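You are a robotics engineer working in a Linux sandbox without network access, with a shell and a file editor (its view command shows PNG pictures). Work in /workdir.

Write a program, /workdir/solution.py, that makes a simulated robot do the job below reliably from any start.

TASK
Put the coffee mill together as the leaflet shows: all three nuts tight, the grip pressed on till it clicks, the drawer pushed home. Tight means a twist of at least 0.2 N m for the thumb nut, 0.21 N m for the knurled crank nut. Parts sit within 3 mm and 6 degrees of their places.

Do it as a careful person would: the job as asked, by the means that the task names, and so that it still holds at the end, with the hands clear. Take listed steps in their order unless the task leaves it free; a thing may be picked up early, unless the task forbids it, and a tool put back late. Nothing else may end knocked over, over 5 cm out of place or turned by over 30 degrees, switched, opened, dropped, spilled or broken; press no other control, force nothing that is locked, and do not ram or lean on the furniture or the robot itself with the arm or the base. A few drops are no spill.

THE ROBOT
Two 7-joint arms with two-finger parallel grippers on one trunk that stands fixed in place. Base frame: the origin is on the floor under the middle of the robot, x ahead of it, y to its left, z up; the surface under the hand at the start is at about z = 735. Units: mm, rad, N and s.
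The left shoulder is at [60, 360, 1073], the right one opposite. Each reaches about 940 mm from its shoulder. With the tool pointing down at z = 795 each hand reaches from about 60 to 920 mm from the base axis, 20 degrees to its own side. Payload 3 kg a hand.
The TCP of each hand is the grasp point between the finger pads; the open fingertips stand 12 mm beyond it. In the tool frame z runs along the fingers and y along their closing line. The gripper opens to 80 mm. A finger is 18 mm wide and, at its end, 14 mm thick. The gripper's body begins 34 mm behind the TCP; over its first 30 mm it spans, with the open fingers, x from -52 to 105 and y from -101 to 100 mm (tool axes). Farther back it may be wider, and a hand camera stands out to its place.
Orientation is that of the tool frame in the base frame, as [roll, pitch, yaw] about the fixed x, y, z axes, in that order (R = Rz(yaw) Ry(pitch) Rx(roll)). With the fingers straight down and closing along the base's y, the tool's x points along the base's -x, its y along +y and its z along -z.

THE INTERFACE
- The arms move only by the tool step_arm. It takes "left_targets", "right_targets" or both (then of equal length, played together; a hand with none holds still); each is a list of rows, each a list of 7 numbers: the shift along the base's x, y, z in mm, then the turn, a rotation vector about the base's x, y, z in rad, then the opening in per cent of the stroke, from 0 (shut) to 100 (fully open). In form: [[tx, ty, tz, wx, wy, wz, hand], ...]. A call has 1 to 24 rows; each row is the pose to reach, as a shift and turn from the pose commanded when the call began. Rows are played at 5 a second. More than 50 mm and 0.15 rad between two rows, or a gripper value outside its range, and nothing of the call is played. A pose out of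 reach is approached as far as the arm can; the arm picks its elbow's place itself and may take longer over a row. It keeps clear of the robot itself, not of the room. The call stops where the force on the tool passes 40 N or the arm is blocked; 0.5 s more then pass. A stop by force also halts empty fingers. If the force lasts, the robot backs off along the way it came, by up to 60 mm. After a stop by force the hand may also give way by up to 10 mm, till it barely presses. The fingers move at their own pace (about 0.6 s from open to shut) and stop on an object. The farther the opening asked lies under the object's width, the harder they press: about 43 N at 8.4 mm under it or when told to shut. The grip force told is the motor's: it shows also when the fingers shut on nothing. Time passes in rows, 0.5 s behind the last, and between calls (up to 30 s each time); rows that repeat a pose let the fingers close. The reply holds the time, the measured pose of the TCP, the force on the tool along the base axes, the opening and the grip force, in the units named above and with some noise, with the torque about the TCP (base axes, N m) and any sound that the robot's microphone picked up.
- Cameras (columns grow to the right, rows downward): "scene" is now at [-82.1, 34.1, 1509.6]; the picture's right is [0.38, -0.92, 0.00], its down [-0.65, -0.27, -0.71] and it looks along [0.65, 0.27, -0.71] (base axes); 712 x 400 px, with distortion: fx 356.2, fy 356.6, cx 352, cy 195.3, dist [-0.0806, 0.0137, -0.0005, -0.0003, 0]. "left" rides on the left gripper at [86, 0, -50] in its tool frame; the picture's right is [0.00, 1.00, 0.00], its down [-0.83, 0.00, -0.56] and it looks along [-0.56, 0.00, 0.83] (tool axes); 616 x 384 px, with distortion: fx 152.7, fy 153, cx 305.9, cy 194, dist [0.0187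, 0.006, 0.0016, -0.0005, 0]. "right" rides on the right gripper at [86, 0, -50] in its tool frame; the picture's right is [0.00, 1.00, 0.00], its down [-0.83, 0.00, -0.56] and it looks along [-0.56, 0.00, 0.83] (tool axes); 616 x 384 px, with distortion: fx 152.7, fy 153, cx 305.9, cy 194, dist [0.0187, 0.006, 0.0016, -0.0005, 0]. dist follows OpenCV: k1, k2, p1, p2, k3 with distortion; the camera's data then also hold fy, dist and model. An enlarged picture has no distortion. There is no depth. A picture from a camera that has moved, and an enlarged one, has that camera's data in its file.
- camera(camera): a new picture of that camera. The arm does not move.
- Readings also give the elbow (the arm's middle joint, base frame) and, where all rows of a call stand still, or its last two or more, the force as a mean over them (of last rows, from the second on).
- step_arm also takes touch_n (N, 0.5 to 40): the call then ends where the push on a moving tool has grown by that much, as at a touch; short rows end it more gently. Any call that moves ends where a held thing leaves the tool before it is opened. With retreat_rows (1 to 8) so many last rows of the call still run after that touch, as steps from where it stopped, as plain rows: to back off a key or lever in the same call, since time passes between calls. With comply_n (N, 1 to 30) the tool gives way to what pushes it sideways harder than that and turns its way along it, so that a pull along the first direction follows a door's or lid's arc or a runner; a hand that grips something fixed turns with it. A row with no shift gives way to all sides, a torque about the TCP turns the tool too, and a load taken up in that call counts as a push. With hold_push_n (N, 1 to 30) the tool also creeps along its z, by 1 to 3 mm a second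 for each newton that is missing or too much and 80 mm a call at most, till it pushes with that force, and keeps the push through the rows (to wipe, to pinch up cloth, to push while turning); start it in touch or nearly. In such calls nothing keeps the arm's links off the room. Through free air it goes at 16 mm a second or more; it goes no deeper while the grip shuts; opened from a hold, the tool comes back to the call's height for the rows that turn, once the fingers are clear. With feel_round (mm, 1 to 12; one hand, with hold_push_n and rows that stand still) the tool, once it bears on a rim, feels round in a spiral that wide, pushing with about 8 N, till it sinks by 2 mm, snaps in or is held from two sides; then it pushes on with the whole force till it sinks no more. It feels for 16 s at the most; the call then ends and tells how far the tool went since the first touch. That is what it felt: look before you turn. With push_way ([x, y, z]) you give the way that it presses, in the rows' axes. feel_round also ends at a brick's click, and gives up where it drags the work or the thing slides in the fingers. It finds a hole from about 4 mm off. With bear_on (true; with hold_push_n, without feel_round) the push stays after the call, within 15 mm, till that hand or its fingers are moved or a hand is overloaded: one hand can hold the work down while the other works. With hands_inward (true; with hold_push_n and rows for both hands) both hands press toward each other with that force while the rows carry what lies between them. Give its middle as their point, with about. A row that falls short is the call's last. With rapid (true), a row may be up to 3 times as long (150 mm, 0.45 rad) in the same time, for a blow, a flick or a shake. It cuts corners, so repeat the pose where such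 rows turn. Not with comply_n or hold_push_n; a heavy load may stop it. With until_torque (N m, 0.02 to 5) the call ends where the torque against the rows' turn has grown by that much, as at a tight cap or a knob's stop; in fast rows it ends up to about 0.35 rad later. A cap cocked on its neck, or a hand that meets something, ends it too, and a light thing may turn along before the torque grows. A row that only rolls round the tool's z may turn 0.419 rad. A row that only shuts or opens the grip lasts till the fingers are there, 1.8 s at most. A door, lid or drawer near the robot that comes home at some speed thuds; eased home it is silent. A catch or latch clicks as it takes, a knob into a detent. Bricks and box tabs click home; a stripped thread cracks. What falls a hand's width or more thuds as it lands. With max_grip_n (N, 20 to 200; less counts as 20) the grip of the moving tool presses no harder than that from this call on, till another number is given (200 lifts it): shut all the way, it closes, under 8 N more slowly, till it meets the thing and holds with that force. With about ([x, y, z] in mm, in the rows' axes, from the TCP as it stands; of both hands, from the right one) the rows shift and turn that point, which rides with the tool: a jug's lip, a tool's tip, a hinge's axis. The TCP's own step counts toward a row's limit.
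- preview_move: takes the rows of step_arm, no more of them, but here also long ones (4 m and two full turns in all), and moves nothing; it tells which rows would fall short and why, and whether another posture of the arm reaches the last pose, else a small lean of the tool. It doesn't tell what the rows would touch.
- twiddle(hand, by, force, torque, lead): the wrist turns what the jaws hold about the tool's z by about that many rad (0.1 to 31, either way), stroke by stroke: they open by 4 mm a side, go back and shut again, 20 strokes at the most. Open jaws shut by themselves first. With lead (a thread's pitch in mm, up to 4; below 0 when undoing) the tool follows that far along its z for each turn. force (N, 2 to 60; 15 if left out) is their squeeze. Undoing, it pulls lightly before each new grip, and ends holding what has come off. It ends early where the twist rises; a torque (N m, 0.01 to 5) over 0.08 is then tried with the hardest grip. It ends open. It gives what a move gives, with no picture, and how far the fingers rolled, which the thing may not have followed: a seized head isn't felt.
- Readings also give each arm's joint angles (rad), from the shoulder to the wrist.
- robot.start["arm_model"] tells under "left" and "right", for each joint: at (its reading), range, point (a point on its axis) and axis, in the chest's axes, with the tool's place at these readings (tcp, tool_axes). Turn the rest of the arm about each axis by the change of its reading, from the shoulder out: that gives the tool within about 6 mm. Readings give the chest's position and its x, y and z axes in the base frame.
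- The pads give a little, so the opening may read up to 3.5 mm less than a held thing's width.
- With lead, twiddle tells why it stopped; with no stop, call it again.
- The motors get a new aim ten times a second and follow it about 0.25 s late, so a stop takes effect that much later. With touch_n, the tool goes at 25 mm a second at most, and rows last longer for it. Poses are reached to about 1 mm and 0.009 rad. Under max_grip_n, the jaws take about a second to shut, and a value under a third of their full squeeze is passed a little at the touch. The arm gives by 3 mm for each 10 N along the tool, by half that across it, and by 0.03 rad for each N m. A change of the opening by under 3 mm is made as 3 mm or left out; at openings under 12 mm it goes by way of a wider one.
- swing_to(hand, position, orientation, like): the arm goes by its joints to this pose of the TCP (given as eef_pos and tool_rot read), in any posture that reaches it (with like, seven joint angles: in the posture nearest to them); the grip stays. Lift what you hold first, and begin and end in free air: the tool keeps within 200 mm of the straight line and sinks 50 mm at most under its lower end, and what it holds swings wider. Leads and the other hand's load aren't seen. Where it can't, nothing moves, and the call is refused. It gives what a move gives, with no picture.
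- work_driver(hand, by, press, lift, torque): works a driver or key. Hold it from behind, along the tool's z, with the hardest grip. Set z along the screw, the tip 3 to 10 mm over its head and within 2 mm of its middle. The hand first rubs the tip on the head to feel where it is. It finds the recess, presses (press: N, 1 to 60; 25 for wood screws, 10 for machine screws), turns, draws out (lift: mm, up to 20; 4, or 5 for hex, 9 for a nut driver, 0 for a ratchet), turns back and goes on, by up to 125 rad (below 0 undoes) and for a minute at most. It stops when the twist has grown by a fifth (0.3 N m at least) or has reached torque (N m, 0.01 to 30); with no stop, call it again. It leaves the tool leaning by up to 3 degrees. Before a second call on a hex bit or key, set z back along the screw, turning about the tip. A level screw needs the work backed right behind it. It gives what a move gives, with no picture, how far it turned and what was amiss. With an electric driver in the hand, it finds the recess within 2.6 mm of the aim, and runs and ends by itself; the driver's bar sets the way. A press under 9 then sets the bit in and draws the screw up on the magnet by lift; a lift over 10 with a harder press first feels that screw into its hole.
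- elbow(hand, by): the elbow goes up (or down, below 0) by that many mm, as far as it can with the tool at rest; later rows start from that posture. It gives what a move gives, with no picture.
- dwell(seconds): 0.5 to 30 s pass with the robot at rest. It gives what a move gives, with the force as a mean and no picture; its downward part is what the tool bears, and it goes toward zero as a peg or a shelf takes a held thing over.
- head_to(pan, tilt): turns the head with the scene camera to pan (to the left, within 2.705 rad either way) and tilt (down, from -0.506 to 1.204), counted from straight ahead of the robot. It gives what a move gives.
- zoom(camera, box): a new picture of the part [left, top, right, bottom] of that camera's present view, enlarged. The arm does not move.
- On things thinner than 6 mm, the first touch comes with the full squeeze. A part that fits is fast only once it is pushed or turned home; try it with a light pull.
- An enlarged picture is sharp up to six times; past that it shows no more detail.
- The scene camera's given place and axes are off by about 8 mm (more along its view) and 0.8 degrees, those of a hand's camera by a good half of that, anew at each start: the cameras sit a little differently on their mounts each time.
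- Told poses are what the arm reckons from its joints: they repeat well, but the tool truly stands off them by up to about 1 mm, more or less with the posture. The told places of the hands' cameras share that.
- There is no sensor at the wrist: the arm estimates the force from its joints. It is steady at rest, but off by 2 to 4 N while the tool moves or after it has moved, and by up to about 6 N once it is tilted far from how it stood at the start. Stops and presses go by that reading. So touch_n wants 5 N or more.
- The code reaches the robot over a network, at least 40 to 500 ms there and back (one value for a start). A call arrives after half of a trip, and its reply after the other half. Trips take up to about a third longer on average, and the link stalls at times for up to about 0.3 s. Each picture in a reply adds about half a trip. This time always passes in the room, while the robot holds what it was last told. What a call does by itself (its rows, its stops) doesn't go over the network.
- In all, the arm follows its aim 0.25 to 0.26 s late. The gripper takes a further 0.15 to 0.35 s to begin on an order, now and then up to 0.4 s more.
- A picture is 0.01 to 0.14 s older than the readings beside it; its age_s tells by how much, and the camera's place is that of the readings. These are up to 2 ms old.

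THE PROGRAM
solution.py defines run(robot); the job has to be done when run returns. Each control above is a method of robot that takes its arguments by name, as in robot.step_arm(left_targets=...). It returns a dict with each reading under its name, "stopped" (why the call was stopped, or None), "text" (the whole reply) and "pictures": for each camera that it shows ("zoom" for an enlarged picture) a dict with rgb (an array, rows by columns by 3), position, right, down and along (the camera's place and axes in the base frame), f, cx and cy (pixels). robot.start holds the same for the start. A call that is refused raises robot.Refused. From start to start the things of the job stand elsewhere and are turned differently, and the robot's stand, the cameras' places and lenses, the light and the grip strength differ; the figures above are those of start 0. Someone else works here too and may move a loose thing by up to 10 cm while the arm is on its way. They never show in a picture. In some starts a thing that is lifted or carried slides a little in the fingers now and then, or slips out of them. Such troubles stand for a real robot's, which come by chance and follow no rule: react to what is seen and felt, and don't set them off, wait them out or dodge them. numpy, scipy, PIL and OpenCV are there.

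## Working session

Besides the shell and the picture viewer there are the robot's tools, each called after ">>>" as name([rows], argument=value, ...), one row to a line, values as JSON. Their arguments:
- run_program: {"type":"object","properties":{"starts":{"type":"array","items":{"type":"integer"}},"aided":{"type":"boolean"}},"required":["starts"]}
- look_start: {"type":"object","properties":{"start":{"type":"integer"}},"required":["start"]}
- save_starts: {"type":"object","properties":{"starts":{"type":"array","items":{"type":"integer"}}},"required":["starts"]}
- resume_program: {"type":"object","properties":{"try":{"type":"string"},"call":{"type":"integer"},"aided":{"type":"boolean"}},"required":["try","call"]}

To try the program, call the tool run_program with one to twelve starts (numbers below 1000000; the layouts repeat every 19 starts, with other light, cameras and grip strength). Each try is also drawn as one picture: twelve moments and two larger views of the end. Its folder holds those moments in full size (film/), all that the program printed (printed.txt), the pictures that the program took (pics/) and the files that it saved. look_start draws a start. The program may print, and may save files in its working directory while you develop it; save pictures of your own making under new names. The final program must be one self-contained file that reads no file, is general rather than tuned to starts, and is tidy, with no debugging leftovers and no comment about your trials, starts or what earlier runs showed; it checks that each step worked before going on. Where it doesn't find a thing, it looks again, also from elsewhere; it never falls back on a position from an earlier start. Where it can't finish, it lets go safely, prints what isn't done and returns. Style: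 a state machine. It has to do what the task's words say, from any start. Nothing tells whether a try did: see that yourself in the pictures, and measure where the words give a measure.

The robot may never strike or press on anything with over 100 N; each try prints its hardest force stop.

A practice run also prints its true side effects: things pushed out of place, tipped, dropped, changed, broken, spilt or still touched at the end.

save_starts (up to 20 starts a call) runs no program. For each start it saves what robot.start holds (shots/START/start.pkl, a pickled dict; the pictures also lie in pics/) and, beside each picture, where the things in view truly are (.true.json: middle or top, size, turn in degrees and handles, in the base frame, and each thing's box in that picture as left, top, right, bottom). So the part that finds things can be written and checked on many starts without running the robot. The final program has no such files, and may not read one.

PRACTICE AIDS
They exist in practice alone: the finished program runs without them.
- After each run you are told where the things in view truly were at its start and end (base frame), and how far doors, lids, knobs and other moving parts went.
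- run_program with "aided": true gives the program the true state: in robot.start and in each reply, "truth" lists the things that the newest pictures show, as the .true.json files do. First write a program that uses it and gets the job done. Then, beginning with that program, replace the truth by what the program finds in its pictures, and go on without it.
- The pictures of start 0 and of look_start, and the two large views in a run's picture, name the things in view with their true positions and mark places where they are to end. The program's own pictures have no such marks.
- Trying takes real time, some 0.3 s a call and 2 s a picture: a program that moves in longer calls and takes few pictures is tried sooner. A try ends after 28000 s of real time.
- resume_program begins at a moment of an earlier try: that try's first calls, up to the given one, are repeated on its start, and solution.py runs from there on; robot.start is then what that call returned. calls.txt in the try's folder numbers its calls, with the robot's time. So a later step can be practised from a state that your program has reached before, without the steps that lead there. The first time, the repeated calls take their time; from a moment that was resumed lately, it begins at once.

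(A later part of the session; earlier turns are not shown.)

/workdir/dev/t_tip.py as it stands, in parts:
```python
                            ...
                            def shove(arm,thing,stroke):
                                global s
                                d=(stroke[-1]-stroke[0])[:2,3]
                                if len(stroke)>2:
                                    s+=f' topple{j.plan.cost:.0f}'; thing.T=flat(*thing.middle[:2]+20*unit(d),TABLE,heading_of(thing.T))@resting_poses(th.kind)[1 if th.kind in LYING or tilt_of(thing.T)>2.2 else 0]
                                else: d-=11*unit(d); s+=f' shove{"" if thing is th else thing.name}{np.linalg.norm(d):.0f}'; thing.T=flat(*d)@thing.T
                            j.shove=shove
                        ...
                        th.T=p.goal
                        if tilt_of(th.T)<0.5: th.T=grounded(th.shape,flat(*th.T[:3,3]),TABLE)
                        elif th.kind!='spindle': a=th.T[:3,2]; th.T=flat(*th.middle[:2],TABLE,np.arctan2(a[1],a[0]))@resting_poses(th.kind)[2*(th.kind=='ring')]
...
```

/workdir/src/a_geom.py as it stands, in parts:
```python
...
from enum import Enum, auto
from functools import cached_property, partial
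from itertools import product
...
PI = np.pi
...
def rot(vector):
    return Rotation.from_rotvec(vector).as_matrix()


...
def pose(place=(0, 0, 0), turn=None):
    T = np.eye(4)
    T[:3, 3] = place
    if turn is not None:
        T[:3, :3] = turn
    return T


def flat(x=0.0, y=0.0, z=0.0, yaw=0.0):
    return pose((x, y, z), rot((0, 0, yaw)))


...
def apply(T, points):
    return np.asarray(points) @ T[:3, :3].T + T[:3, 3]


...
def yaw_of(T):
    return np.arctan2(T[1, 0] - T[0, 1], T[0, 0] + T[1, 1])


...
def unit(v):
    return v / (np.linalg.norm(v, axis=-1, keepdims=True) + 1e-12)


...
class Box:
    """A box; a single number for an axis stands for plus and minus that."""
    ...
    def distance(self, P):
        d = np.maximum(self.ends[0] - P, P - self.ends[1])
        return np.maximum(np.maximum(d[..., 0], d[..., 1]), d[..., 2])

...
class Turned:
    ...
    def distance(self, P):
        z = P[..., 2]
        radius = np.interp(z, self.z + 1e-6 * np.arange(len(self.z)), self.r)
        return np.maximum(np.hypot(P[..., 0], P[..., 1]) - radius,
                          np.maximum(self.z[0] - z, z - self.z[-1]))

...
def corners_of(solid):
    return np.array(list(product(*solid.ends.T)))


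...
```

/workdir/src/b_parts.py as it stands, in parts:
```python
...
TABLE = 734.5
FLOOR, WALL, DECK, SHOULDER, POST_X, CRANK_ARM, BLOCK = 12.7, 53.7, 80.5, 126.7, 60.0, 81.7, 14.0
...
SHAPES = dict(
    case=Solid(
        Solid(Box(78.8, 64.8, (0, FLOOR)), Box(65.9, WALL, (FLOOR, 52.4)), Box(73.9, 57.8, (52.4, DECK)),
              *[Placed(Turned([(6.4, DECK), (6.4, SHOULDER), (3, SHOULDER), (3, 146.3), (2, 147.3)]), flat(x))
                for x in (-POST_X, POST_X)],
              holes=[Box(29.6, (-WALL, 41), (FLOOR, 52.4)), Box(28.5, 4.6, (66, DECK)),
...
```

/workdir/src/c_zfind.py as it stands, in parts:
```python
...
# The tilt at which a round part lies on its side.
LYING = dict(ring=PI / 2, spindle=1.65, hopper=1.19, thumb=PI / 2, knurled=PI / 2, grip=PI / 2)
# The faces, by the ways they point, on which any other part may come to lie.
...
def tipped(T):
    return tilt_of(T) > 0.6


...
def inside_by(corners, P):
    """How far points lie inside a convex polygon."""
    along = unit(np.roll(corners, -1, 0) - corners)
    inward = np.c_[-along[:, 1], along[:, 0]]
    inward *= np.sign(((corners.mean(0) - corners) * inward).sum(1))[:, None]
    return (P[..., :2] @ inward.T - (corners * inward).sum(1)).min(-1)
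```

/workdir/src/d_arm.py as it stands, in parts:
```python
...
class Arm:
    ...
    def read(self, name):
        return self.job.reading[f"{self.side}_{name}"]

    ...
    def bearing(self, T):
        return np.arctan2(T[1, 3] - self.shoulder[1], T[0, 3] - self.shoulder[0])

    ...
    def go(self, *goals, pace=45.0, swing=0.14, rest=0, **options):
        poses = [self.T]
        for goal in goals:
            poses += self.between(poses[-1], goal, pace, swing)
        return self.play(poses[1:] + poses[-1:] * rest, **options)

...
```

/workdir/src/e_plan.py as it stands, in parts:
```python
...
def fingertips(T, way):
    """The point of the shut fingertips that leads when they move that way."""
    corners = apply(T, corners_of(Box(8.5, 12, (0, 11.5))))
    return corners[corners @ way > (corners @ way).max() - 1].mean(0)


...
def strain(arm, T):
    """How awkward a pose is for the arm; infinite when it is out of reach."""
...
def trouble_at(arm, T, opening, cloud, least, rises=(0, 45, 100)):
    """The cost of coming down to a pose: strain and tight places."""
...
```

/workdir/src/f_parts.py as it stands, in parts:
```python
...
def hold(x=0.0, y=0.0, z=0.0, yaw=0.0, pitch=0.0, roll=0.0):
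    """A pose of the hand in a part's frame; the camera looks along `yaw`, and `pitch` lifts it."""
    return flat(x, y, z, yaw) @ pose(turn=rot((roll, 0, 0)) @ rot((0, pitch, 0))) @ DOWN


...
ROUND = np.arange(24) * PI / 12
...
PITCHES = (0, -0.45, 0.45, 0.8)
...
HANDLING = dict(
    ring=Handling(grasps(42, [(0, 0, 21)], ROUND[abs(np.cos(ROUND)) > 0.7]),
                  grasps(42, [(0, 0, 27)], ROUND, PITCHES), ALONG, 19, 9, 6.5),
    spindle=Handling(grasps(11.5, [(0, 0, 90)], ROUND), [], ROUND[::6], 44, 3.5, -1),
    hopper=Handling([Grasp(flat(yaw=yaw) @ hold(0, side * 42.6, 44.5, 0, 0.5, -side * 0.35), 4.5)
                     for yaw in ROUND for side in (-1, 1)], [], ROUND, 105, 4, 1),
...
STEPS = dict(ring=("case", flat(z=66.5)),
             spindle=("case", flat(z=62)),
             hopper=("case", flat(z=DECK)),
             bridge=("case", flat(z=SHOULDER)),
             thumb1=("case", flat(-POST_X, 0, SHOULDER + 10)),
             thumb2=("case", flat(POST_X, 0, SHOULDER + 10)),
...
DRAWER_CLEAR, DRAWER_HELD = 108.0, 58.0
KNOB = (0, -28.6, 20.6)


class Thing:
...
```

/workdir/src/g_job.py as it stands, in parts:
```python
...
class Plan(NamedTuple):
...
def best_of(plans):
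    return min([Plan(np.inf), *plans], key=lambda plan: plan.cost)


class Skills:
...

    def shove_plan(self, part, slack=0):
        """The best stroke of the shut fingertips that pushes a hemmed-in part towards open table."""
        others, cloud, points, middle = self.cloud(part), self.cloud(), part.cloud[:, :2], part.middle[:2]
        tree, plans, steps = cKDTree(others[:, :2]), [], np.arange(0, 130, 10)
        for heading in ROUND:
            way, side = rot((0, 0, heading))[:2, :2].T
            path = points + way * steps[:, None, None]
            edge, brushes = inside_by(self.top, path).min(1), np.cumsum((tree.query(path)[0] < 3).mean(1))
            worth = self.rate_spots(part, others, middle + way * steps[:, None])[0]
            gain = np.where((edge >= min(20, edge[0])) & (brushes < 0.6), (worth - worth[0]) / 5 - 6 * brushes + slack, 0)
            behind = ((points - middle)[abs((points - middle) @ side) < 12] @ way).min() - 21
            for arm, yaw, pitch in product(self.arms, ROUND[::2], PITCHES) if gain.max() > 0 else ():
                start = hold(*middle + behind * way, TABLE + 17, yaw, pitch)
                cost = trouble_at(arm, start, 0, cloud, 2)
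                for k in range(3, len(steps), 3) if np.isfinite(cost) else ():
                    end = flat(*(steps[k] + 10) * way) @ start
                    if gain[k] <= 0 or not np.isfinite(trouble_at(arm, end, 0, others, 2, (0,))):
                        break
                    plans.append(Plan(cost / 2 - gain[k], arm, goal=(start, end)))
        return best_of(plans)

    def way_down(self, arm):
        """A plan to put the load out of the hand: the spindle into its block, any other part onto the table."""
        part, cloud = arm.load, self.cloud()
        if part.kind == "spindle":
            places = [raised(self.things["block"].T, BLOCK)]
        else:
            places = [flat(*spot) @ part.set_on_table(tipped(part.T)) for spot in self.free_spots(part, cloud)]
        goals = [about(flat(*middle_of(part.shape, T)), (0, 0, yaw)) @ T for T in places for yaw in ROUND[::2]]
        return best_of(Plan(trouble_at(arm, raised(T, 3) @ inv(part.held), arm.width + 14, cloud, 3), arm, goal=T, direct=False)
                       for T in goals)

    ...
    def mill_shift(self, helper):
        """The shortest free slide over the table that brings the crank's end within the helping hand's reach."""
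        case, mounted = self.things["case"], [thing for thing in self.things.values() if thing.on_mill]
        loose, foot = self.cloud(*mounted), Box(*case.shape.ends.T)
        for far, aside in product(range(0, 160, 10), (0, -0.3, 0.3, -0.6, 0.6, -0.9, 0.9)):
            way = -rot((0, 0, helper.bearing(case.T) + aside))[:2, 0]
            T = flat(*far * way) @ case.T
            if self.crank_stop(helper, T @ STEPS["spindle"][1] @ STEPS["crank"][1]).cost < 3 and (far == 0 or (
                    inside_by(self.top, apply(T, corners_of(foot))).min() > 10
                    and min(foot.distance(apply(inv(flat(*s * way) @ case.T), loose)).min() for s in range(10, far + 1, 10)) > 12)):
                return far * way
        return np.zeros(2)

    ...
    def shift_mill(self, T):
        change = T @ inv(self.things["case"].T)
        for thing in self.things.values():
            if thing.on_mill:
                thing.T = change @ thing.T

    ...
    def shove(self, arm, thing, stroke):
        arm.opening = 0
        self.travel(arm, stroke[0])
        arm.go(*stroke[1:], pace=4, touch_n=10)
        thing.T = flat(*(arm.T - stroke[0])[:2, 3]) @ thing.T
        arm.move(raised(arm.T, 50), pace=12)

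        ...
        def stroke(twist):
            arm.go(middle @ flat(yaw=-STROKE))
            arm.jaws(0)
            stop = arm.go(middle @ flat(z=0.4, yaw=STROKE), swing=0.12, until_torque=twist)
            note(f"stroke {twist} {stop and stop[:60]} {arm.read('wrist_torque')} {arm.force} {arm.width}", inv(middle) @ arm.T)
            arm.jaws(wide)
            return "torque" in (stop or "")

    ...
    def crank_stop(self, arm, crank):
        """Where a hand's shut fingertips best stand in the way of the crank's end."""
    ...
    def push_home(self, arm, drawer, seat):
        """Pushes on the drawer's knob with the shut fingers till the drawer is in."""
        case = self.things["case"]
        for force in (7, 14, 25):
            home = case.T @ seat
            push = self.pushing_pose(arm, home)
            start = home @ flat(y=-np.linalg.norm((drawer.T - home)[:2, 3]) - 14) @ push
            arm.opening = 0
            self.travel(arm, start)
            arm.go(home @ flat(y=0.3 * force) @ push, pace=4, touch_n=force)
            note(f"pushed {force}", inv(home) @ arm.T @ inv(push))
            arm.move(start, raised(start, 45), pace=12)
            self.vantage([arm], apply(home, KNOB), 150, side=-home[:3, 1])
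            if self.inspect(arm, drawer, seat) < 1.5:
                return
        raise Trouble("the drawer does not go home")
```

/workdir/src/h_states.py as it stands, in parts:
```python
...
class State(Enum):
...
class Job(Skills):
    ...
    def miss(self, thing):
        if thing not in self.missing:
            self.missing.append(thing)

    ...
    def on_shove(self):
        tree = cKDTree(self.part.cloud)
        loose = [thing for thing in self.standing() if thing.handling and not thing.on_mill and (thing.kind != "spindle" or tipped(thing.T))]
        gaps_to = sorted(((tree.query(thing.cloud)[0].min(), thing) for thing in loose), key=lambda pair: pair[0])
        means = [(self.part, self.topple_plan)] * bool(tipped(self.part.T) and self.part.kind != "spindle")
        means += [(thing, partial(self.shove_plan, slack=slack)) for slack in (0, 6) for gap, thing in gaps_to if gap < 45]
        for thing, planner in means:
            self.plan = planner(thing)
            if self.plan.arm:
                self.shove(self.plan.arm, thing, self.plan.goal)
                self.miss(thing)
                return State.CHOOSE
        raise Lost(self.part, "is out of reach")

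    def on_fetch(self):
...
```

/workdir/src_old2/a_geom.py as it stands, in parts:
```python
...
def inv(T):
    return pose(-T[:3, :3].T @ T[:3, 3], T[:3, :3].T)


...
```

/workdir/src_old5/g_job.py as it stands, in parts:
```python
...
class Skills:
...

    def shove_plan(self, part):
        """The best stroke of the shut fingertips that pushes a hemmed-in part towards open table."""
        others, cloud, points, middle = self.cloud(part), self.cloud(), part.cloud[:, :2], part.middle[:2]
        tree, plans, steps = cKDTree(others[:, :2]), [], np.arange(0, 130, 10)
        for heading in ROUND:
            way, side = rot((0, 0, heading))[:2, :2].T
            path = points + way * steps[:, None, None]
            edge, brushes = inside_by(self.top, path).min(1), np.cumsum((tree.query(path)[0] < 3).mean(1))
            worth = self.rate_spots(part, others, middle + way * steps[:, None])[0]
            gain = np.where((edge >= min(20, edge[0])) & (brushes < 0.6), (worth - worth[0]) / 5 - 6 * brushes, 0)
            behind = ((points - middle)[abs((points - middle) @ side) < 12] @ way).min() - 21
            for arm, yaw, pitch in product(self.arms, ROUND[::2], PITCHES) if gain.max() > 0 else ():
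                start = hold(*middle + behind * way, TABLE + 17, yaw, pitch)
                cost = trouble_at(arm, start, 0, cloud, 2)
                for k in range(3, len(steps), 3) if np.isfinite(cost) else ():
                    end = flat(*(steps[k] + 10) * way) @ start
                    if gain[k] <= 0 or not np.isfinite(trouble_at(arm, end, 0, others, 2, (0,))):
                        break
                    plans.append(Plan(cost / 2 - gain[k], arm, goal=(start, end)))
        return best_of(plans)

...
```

View /tmp/m.png

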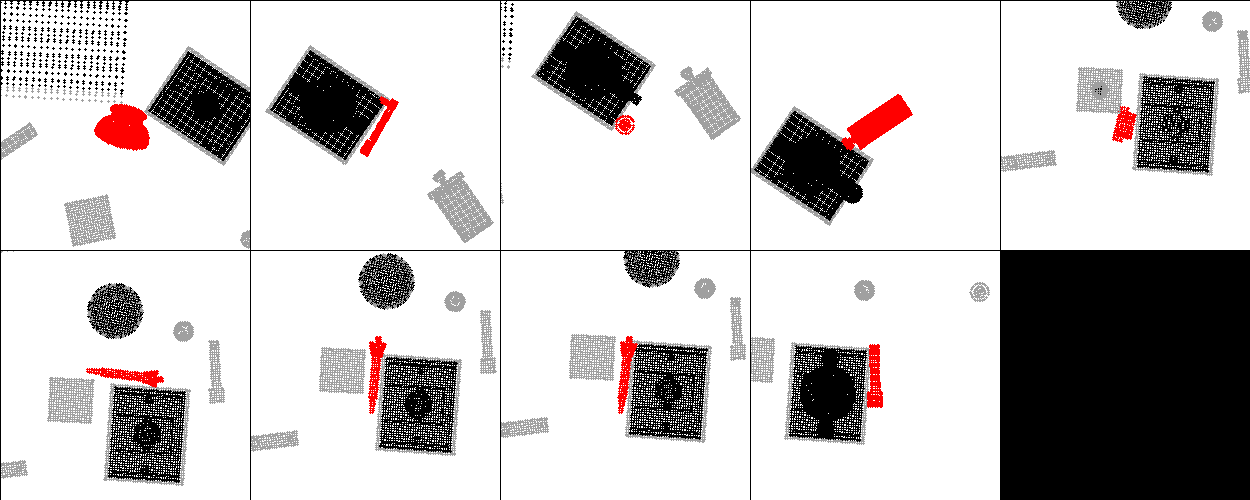

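```bash
cd /workdir && grep -h dragged runs/0*/log.txt | cut -c1-90 | head -3; cat > dev/sub.py <<'E'
def sub(f,*pairs):
    s=open('/workdir/src/'+f).read()
    for a,b in pairs:
        assert s.count(a)==1,(f,a,s.count(a)); s=s.replace(a,b)
    open('/workdir/src/'+f,'w').write(s)
def between(f,a,b):
    s=open('/workdir/src/'+f).read(); i=s.index(a); return s[i:s.index(b,i)]
E
python3 - <<'E'
exec(open('dev/sub.py').read())
sub('c_zfind.py',("hopper=1.19, thumb=PI / 2, knurled=PI / 2, grip=PI / 2)","hopper=1.15, thumb=PI / 2, knurled=PI / 2, grip=1.33)"))
sub('a_geom.py',("import cached_property, partial","import cached_property"))
sub('g_job.py',
("def shove_plan(self, part, slack=0):","def shove_plan(self, part):"),(" - 6 * brushes + slack, 0)"," - 6 * brushes, 0)"),
("""    def way_down(self, arm):""",'''    def give_way_plan(self, case):
        """The best stroke of the shut fingertips that pushes the mill away from the part that is wanted."""
        cloud, plans = self.cloud(), []

        def gap(shift):
            return PLINTH.distance(apply(inv(pose(shift) @ case.T), self.part.cloud)).min()

        for heading, far in product(ROUND, (40, 70)) if gap((0, 0, 0)) < 60 else ():
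            way = rot((0, 0, heading))[:, 0]
            square, gain = abs(way @ case.T[:3, :2]), gap(far * way) - gap(0 * way)
            if square.max() > 0.85 and gain > 15 and self.slides_freely(far * way[:2]):
                T = pose(far * way) @ case.T
                contact = apply(case.T, (0, 0, DECK - 18)) - way / (square / (73.9, 57.8)).max()
                worth = gain / 8 - self.mill_cost(T)
                for arm, yaw, pitch in product(self.arms, ROUND[::6] + heading, PITCHES):
                    hand = hold(yaw=yaw, pitch=pitch)
                    start, touch, end = (pose(contact + s * way - fingertips(hand, way)) @ hand for s in (-14, 0, far))
                    plans.append(Plan(trouble_at(arm, start, 0, cloud, 2) + strain(arm, end) - worth
                                      + trouble_at(arm, touch, 0, cloud[cloud[:, 2] > TABLE + DECK + 3], 6), arm, goal=(start, end)))
        return best_of(plans)

    def mill_cost(self, T):
        """How awkward a place for the mill is: for the arms' reach, and for putting the drawer in."""
        near, far = sorted(np.linalg.norm(arm.shoulder[:2] - T[:2, 3]) for arm in self.arms)
        fixed = np.vstack([self.things[name].cloud for name in ("leaflet", "block")])
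        front = min(trouble_at(arm, T @ STEPS["drawer"][1] @ flat(y=-DRAWER_CLEAR) @ grasp.T, 72, fixed, 3)
                    for arm in self.arms for grasp in HANDLING["drawer"].grasps)
        return max(0, near - 680) / 8 + max(0, far - 960) / 8 + min(front, 20)

    def slides_freely(self, shift):
        """Whether the mill can be slid that far over the table without meeting anything."""
        case, loose = self.things["case"], self.cloud(*[thing for thing in self.things.values() if thing.on_mill])
        room = [PLINTH.distance(apply(inv(flat(*s * shift) @ case.T), loose)) for s in np.linspace(0, 1, 9)]
        return (inside_by(self.top, apply(flat(*shift) @ case.T, corners_of(PLINTH))).min() > 10
                and (np.min(room, 0) > np.minimum(12, room[0] - 1)).all())

    def way_down(self, arm):'''),
(between('g_job.py','        case, mounted = self.things["case"], [thing for thing in self.things.values() if thing.on_mill]\n        loose, foot','        return np.zeros(2)'),
'''        case = self.things["case"]
        for far, aside in product(range(0, 160, 10), (0, -0.3, 0.3, -0.6, 0.6, -0.9, 0.9)):
            shift = -far * rot((0, 0, helper.bearing(case.T) + aside))[:2, 0]
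            crank = flat(*shift) @ case.T @ STEPS["spindle"][1] @ STEPS["crank"][1]
            if self.crank_stop(helper, crank).cost < 3 and (far == 0 or self.slides_freely(shift)):
                return shift
'''),
("""        arm.go(*stroke[1:], pace=4, touch_n=10)
        thing.T = flat(*(arm.T - stroke[0])[:2, 3]) @ thing.T
""","""        arm.go(*stroke[1:], pace=4, touch_n=18 if thing.on_mill else 10)
        moved = flat(*(arm.T - stroke[0])[:2, 3]) @ thing.T
        if thing.on_mill:
            self.shift_mill(flat(*-12 * unit((stroke[-1] - stroke[0])[:2, 3])) @ moved)
        else:
            thing.T = moved
        arm.go(pose(10 * unit((stroke[0] - stroke[-1])[:3, 3] * (1, 1, 0))) @ arm.T, pace=10)
"""))
sub('f_parts.py',("KNOB = (0, -28.6, 20.6)\n",'KNOB = (0, -28.6, 20.6)\nPLINTH = Box(*SHAPES["case"].ends.T)\n'))
sub('h_states.py',(between('h_states.py','        gaps_to = sorted','        for thing, planner in'),
'''        near = sorted((thing for thing in loose if tree.query(thing.cloud)[0].min() < 45), key=lambda thing: thing is not self.part)
        means = [(self.part, self.topple_plan)] * bool(tipped(self.part.T) and self.part.kind != "spindle")
        means += [(thing, self.shove_plan) for thing in near] + [(self.things["case"], self.give_way_plan)]
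'''),
("""                self.miss(thing)
                return State.CHOOSE
        raise Lost""","""                self.miss(thing)
                self.miss(self.part)
                return State.CHOOSE
        raise Lost"""))
s=open('dev/t_tip.py').read()
s=s.replace("                                else: d-=","                                elif thing.on_mill: d-=14*unit(d); s+=f' MILL{np.linalg.norm(d):.0f}'; j.shift_mill(flat(*d)@thing.T)\n                                else: d-=")
s=s.replace("flat(*th.T[:3,3]),TABLE)","flat(*th.T[:3,3],yaw_of(th.T)),TABLE)")
open('dev/t_tip.py','w').write(s)
E
rm /tmp/stuck*; export OMP_NUM_THREADS=1; timeout 560 python3 dev/t_tip.py hopper:0,bridge:1,thumb1:2,crank:1,knurled:2,grip:0,drawer:1 3 9 > /tmp/a.txt 2>&1 & timeout 560 python3 dev/t_tip.py ring:2,spindle:0,hopper:0,crank:3,drawer:2 11 15 > /tmp/b.txt 2>&1; wait; cat /tmp/a.txt /tmp/b.txt
```

```text
   [251] dragged [ 6.5  2.6 -1.5] [-10.78 -14.48  -0.11] yaw 0.17 tilt [-0.    0.06]
   [210] dragged [2.2 1.9 0.6] [-30.54 -23.43  -0.41] yaw 0.29 tilt [-0.06  0.11]
   [226] dragged [2.6 5.9 1.1] [-29.57 -23.52  -0.06] yaw 0.23 tilt [0.   0.11]
 3 hopper   tilt 66 | topple1 4l | MILL70 topple1 5l | topple1 5l | topple2 5l 12s
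 3 bridge   tilt 90 | topple3 5l | topple0 4l | topple0 5l | topple2 4l 1s
 3 thumb1   tilt 180 | 7l>99 6r>9 2l | 6l>99 6r>9 2l | 6r>99 5r>9 2l | 6l>99 6r>9 2l 17s
 3 crank    tilt 90 | topple1 3l | shovedrawer119 STUCK | topple7 3l | shovedrawer119 STUCK 57s
 3 knurled  tilt 180 | 5r>99 5r>9 2l | topple10 STUCK | 6r>99 5r>9 2l | 6l>99 6r>9 2l 30s
 3 grip     tilt 76 | shove119 7l>21 0l | 5r>5 0l | 4r>5 0l | topple1 shovedrawer59 0l 54s
 3 drawer   tilt 90 | STUCK | topple16 3l>0 2l | topple1 2l>0 2l | topple11 2l 18s
 9 hopper   tilt 66 | MILL70 topple1 4l | topple2 4l | topple2 4l | topple2 4l 14s
 9 bridge   tilt 90 | topple5 4l | topple1 4l | topple5 shove89 4l | topple7 shove59 4l 17s
 9 thumb1   tilt 180 | 9l>180 6l>9 2l | MILL70 9l>180 6l>9 2l | topple11 shovedrawer119 2l | 9l>180 7r>9 2l 62s
 9 crank    tilt 90 | topple1 6r>0 3l | topple6 6l>0 3l | shove59 shovedrawer119 topple8 shove119 6r>0 3l | topple1 6r>0 3l 59s
 9 knurled  tilt 180 | 5r>99 5r>9 2l | 10l>180 6r>9 2l | 5r>99 5r>9 2l | 5r>99 5r>9 2l 19s
 9 grip     tilt 76 | topple4 1l | 5r>5 0l | 5r>5 0l | 4r>5 0l 17s
 9 drawer   tilt 90 | topple2 5l>0 3l | MILL70 topple1 5l>0 3l | topple1 3l>0 3l | topple1 5l>0 3l 24s
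11 ring     tilt 90 | 4l>9 3l | 4l>9 3l | MILL40 STUCK | 5l>90 3r>9 3l 28s
11 spindle  tilt 95 | 4l | STUCK | MILL40 shove29 STUCK | shovehopper29 shove29 STUCK 125s
11 hopper   tilt 66 | topple2 4l | topple3 4l | topple4 4l | topple1 4l 4s
11 crank    tilt 170 | shove89 topple1 topple4 8l>0 4l | shove29 topple13 topple6 10l>0 4l | topple5 shove29 STUCK | STUCK 56s
11 drawer   tilt 90 | topple2 3r>0 2l | topple1 2l | topple1 2r>0 2l | topple2 4l>0 2l 14s
15 ring     tilt 90 | 5l>90 3r>9 3l | 6l>90 3l>9 3l | 4l>9 3l | topple7 8l>90 3r>9 3l 22s
15 spindle  tilt 95 | shove29 shovebridge89 shovebridge119 MILL40 shove89 6l | MILL70 shove59 8l>95 5l | 8l>95 4l | MILL70 13l>95 5l 158s
15 hopper   tilt 66 | topple1 4l | topple1 4l | topple1 4l | topple1 4l 4s
15 crank    tilt 170 | topple3 topple1 6l>0 3l | topple5 shove59 topple6 6l>0 3l | topple0 topple1 6l | topple0 topple1 4l 21s
15 drawer   tilt 90 | topple1 3l | topple1 2l | topple1 2l>0 2l | topple1 2l 7s
```

```bash
cd /workdir && ls && wc -l src/*.py && cat mk.sh mkfinal.py
```

```text
__pycache__
dev
log.sh
log2.sh
mk.sh
mkfinal.py
mont.py
pics
runs
shots
solution.py
src
src_old1
src_old2
src_old3
src_old4
src_old5
start0
   215 src/a_geom.py
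    81 src/b_parts.py
   175 src/c_see.py
   275 src/c_zfind.py
   174 src/d_arm.py
    66 src/e_plan.py
   102 src/f_parts.py
   799 src/g_job.py
   189 src/h_states.py
  2076 total
#!/bin/bash
cd /workdir; cat src/*.py dev/common.py "$@" > solution.py; python3 -m py_compile solution.py
import glob,re
s=''.join(open(f).read() for f in sorted(glob.glob('/workdir/src/*.py')))
s=''.join(l for l in s.splitlines(True) if not l.strip().startswith('note('))
open('/workdir/solution.py','w').write(s); compile(s,'s','exec'); print(len(s.splitlines()),'lines')
```

```bash
cd /workdir && cat src/a_geom.py src/b_parts.py
```

```text
from contextlib import suppress
from enum import Enum, auto
from functools import cached_property
from itertools import product
from typing import NamedTuple

import numpy as np
import cv2
from numpy.linalg import inv
from scipy.spatial import ConvexHull, cKDTree
from scipy.spatial.transform import Rotation

PI = np.pi


class Trouble(Exception):
    """A step did not go as meant."""


# ---------------------------------------------------------------- poses

def rot(vector):
    return Rotation.from_rotvec(vector).as_matrix()


def rotvec(matrix):
    return Rotation.from_matrix(matrix).as_rotvec()


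def pose(place=(0, 0, 0), turn=None):
    T = np.eye(4)
    T[:3, 3] = place
    if turn is not None:
        T[:3, :3] = turn
    return T


def flat(x=0.0, y=0.0, z=0.0, yaw=0.0):
    return pose((x, y, z), rot((0, 0, yaw)))


def nudge(change):
    return pose(change[:3], rot(change[3:]))


def apply(T, points):
    return np.asarray(points) @ T[:3, :3].T + T[:3, 3]


def raised(T, height):
    return flat(z=height) @ T


def yaw_of(T):
    return np.arctan2(T[1, 0] - T[0, 1], T[0, 0] + T[1, 1])


def tilt_of(T):
    return np.arccos(np.clip(T[2, 2], -1, 1))


def wrap(angle, period=2 * PI):
    return (angle + period / 2) % period - period / 2


def unit(v):
    return v / (np.linalg.norm(v, axis=-1, keepdims=True) + 1e-12)


DOWN = pose(turn=np.diag([-1.0, 1.0, -1.0]))


# ---------------------------------------------------------------- solids

def segment(a, b, gap):
    """Points along a straight edge, each with the edge's direction."""
    a, b = np.asarray(a, float), np.asarray(b, float)
    n = max(1, round(np.linalg.norm(b - a) / gap))
    along = (np.arange(n)[:, None] + 0.5) / n
    return np.hstack([a + along * (b - a), np.tile(unit(b - a), (n, 1))])


def carry(T, edges):
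    return np.hstack([apply(T, edges[:, :3]), edges[:, 3:6] @ T[:3, :3].T])


class Box:
    """A box; a single number for an axis stands for plus and minus that."""

    def __init__(self, x, y, z):
        self.ends = np.array([(-a, a) if np.isscalar(a) else a for a in (x, y, z)], float).T

    def distance(self, P):
        d = np.maximum(self.ends[0] - P, P - self.ends[1])
        return np.maximum(np.maximum(d[..., 0], d[..., 1]), d[..., 2])

    def edges(self, eye, gap):
        found = []
        for k in range(3):
            for i, j in ((0, 0), (0, 1), (1, 0), (1, 1)):
                ends = self.ends.copy()
                ends[:, k - 1], ends[:, k - 2] = ends[i, k - 1], ends[j, k - 2]
                found.append(segment(*ends, gap))
        return np.vstack(found)


class Turned:
    """A solid of revolution from (radius, height) corners; `smooth` lists the rounded ones."""

    def __init__(self, corners, smooth=()):
        self.r, self.z = np.array(corners, float).T
        self.smooth, wide = smooth, self.r.max()
        self.ends = np.array([(-wide, -wide, self.z[0]), (wide, wide, self.z[-1])])

    def distance(self, P):
        z = P[..., 2]
        radius = np.interp(z, self.z + 1e-6 * np.arange(len(self.z)), self.r)
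        return np.maximum(np.hypot(P[..., 0], P[..., 1]) - radius,
                          np.maximum(self.z[0] - z, z - self.z[-1]))

    def edges(self, eye, gap):
        far, side = max(np.hypot(eye[0], eye[1]), 1e-6), np.arctan2(eye[1], eye[0])
        r, z = np.r_[0, self.r, 0], np.r_[self.z[0], self.z, self.z[-1]]
        outward, upward = np.diff(z), -np.diff(r)
        found = []
        for i in range(1, len(r) - 1):
            n = max(10, int(2 * PI * r[i] / gap))
            a = (np.arange(n) + 0.5) * 2 * PI / n
            if i - 1 in self.smooth:
                facing = [outward[k] * (far * np.cos(a - side) - r[i]) + upward[k] * (eye[2] - z[i]) > 0
                          for k in (i - 1, i)]
                a = a[facing[0] != facing[1]]
            c, s = np.cos(a), np.sin(a)
            found.append(np.c_[r[i] * c, r[i] * s, z[i] + 0 * c, -s, c, 0 * c])
            graze = (r[i] - upward[i] * (eye[2] - z[i]) / outward[i]) / far if outward[i] > 0 else 1
            if abs(graze) < 1:
                for b in (side - np.arccos(graze), side + np.arccos(graze)):
                    found.append(segment(*[(r[j] * np.cos(b), r[j] * np.sin(b), z[j]) for j in (i, i + 1)], gap))
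        return np.vstack(found)


class Placed:
    """A solid at a pose."""

    def __init__(self, solid, at):
        self.solid, self.at, self.back = solid, at, inv(at)
        points = apply(at, corners_of(solid))
        self.ends = np.array([points.min(0), points.max(0)])

    def distance(self, P):
        return self.solid.distance(apply(self.back, P))

    def edges(self, eye, gap):
        return carry(self.at, self.solid.edges(apply(self.back, eye), gap))


def corners_of(solid):
    return np.array(list(product(*solid.ends.T)))


def rod(radius, bottom, top):
    return Turned([(radius, bottom), (radius, top)])


class Solid:
    """A union of pieces with holes cut into it."""

    def __init__(self, *pieces, holes=()):
        self.pieces, self.holes = pieces, holes
        corners = np.vstack([piece.ends for piece in pieces])
        self.ends = np.array([corners.min(0), corners.max(0)])
        self.mesh = max(4, np.ptp(self.ends, axis=0).max() / 40)

    def distance(self, P):
        d = np.min([piece.distance(P) for piece in self.pieces], 0)
        for hole in self.holes:
            d = np.maximum(d, -hole.distance(P))
        return d

    def edges(self, eye, gap):
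        """The creases and outlines that lie on the solid's surface."""
        found = []
        ring = np.arange(8)[:, None] * PI / 4 + 0.1
        for piece in (*self.pieces, *self.holes):
            E = piece.edges(eye, gap)
            u = unit(np.cross(E[:, 3:], (0.3, 0.5, 0.8)))[:, None]
            v = np.cross(E[:, None, 3:], u)
            inside = (self.distance(E[:, None, :3] + 0.2 * (u * np.cos(ring) + v * np.sin(ring))) < 0).sum(1)
            flush = (inside == 4) & (isinstance(piece, Box) or piece in self.holes)
            found.append(E[(inside > 0) & (inside < 8) & ~flush])
        return np.vstack(found)

    def hides(self, P, eye):
        """Which points lie behind the solid, seen from the eye."""
        steps = np.r_[np.arange(0.5, 6, 0.5), np.arange(6, 40, 1.2), np.arange(40, 190, 2.5)]
        rays = P[:, None] + unit(eye - P)[:, None] * steps[:, None]
        blocked = ((rays > self.ends[0]) & (rays < self.ends[1])).all(2)
        blocked &= steps < np.linalg.norm(eye - P, axis=1)[:, None]
        blocked[blocked] = self.distance(rays[blocked]) < -0.1
        return blocked.any(1)

    def outline(self, eye, gap):
        E = self.edges(eye, gap)
        return E[~self.hides(E[:, :3], eye)]

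    @cached_property
    def skin(self):
        """Points all over the surface."""
        gap = self.mesh
        P = np.stack(np.meshgrid(*[np.arange(low - 1, high + gap, gap) for low, high in self.ends.T]), -1).reshape(-1, 3)
        P = P[abs(self.distance(P)) < 0.6 * gap]
        for _ in range(3):
            slope = np.stack([self.distance(P + step) - self.distance(P - step) for step in 0.01 * np.eye(3)], -1)
            P = P - self.distance(P)[:, None] * unit(slope)
        return P[abs(self.distance(P)) < 0.5]


# ---------------------------------------------------------------- the mill's parts (mm, origin in the foot)

TABLE = 734.5
FLOOR, WALL, DECK, SHOULDER, POST_X, CRANK_ARM, BLOCK = 12.7, 53.7, 80.5, 126.7, 60.0, 81.7, 14.0


class Card(Solid):
    """The leaflet: a tent card that is known by its rim and the lines of its printed grid."""

    SLOPE = np.array([0, 0.438, 0.899])

    def __init__(self):
        super().__init__(*[Box(212, (14 * k, 195 - 4.5 * k), (29 * k, 29 * k + 29)) for k in range(10)])

    def outline(self, eye, gap):
        lines = [((-201, v), (201, v)) for v in (10, 98, 184, 271)] + [((-210, 0), (210, 0))]
        lines += [((u, 10), (u, 271)) for u in (-210, -201, -100.5, 0, 100.5, 201, 210)]
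        return np.vstack([segment(*[(u, 0, 0) + v * self.SLOPE for u, v in line], 2 * gap) for line in lines])


SHAPES = dict(
    case=Solid(
        Solid(Box(78.8, 64.8, (0, FLOOR)), Box(65.9, WALL, (FLOOR, 52.4)), Box(73.9, 57.8, (52.4, DECK)),
              *[Placed(Turned([(6.4, DECK), (6.4, SHOULDER), (3, SHOULDER), (3, 146.3), (2, 147.3)]), flat(x))
                for x in (-POST_X, POST_X)],
              holes=[Box(29.6, (-WALL, 41), (FLOOR, 52.4)), Box(28.5, 4.6, (66, DECK)),
                     Turned([(16.5, 52.4), (16.5, 66), (21.6, 66), (21.6, DECK)])]),
        Solid(Box(20, 8.4, (54, 62.3)), holes=[rod(4.6, 54, 62.3)])),
    ring=Solid(rod(21, 0, 27), Box(27.6, 3.6, (0, 13)), holes=[Turned([(14.5, 0), (17.2, 27)])]),
    spindle=Solid(Turned([(4, -8), (4, 0), (13.3, 0), (7.1, 27), (6, 27), (6, 93.6)]),
                  Box(3.4, 3.4, (93.6, 105)), Turned([(3, 105), (3, 117.2), (2, 118.2)])),
    leaflet=Card(),
    block=Solid(Box(35, 35, (0, BLOCK))),
    hopper=Solid(Turned([(29.4, 0), (29.4, 2), (24.8, 2), (24.8, 14.7), (37.2, 24), (42.85, 33), (44.85, 45)], smooth=(4, 5)),
                 holes=[Turned([(21.8, 0), (21.8, 15.4), (33.7, 24), (40.1, 33), (42.9, 45)], smooth=(2, 3))]),
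    bridge=Solid(Box(71, 10.8, (0, 10)), rod(9.8, 10, 10.4),
                 holes=[rod(6.5, 0, 10.4), *[Placed(rod(4.1, 0, 10), flat(x)) for x in (-POST_X, POST_X)]]),
    thumb=Solid(Turned([(8.5, 0), (8.5, 3.9), (12.5, 3.9), (13.3, 5), (13.3, 14), (12.3, 15)]), holes=[rod(3.3, 0, 15)]),
    crank=Solid(Box(10.9, 10.9, (0, 11.9)), Box((10.9, 90.2), 6.55, (0, 8.8)),
                Placed(Turned([(4, 8.8), (4, 25.8), (2.8, 27)]), flat(CRANK_ARM)), holes=[Box(4.2, 4.2, (0, 11.9))]),
    knurled=Solid(Turned([(9, 0), (9, 3.7), (14.6, 5.4), (14.6, 15.6), (13.6, 16.7), (7, 19.8), (1, 20)], smooth=(3, 4, 5, 6)),
                  holes=[rod(3.2, 0, 12)]),
    grip=Solid(Turned([(10.5, 0), (10.5, 7.9), (15.3, 17), (15.55, 24.6), (14.5, 29.6), (10.6, 32.5), (4, 34.2)],
                      smooth=(1, 2, 3, 4, 5, 6))),
    drawer=Solid(Box(28.3, (0, 91.4), (0, 37.5)), Box(32.7, (-8.4, 0), (0.5, 38.6)),
                 Placed(Turned([(5, 8.4), (5, 15.6), (9.5, 19.5), (9.5, 26.4), (8, 28.6)]),
                        pose((0, 0, 20.6), rot((PI / 2, 0, 0)))),
                 holes=[Box(25.4, (3.1, 88), (2.6, 37.5))]))


def hand_shape(opening):
    """The gripper in its tool frame."""
    half = opening / 2
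    fingers = [Box(width, sorted((side * (half + near), side * (half + far))), z)
               for side in (-1, 1)
               for width, near, far, z in ((9, 0, 14.5, (-5.5, 12)), (10, 7, 20, (-14, -5.5)),
                                           (10.5, 12, 26.5, (-24, -14)), (10.5, 8, 26.5, (-34, -24)))]
    return Solid(*fingers, Box(21, 102, (-60, -34)), Box(31, 104, (-105, -60)), Box((-52, -21), 16, (-80, -37)),
                 Box((68, 106), 15, (-78, -37)), Box((21, 70), 9, (-105, -62)), Box(46, 104, (-160, -98)))


SHAPES["helper"] = hand_shape(0)
SHAPES["stand"] = Solid(SHAPES["block"], Placed(SHAPES["spindle"], flat(z=BLOCK)))


def pad_edges(opening):
    """The crisp edges of both finger pads that the hand's camera sees."""
    x, top, mid, groove, deep = 8.8, -5.4, 3.38, 2.19, 1.57
    rim = [(x, 7, top), (x, 0, top), (groove, 0, top), (0, deep, top), (-groove, 0, top), (-x, 0, top), (-x, 7, top)]
    lines = list(zip(rim, rim[1:])) + [
        ((x, deep, mid), (x, 0, mid + groove)), ((x, deep, mid), (x, 0, mid - groove)),
        ((6.89, 0.5, 11.3), (6.89, 8, 11.3)), ((-x, 0, top), (-x, 0, mid - groove)),
        ((x, 9.51, top + 1), (x, 9.51, 9)), ((x, 14.23, top + 1), (x, 14.23, 9))]
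    found = []
    for side in (-1, 1):
        for line in lines:
            a, b = (np.array(line) + (0, opening / 2, 0)) * (1, side, 1)
            found.append(segment(a + 0.3 * unit(b - a), b - 0.3 * unit(b - a), 0.5))
    return np.vstack(found)
```

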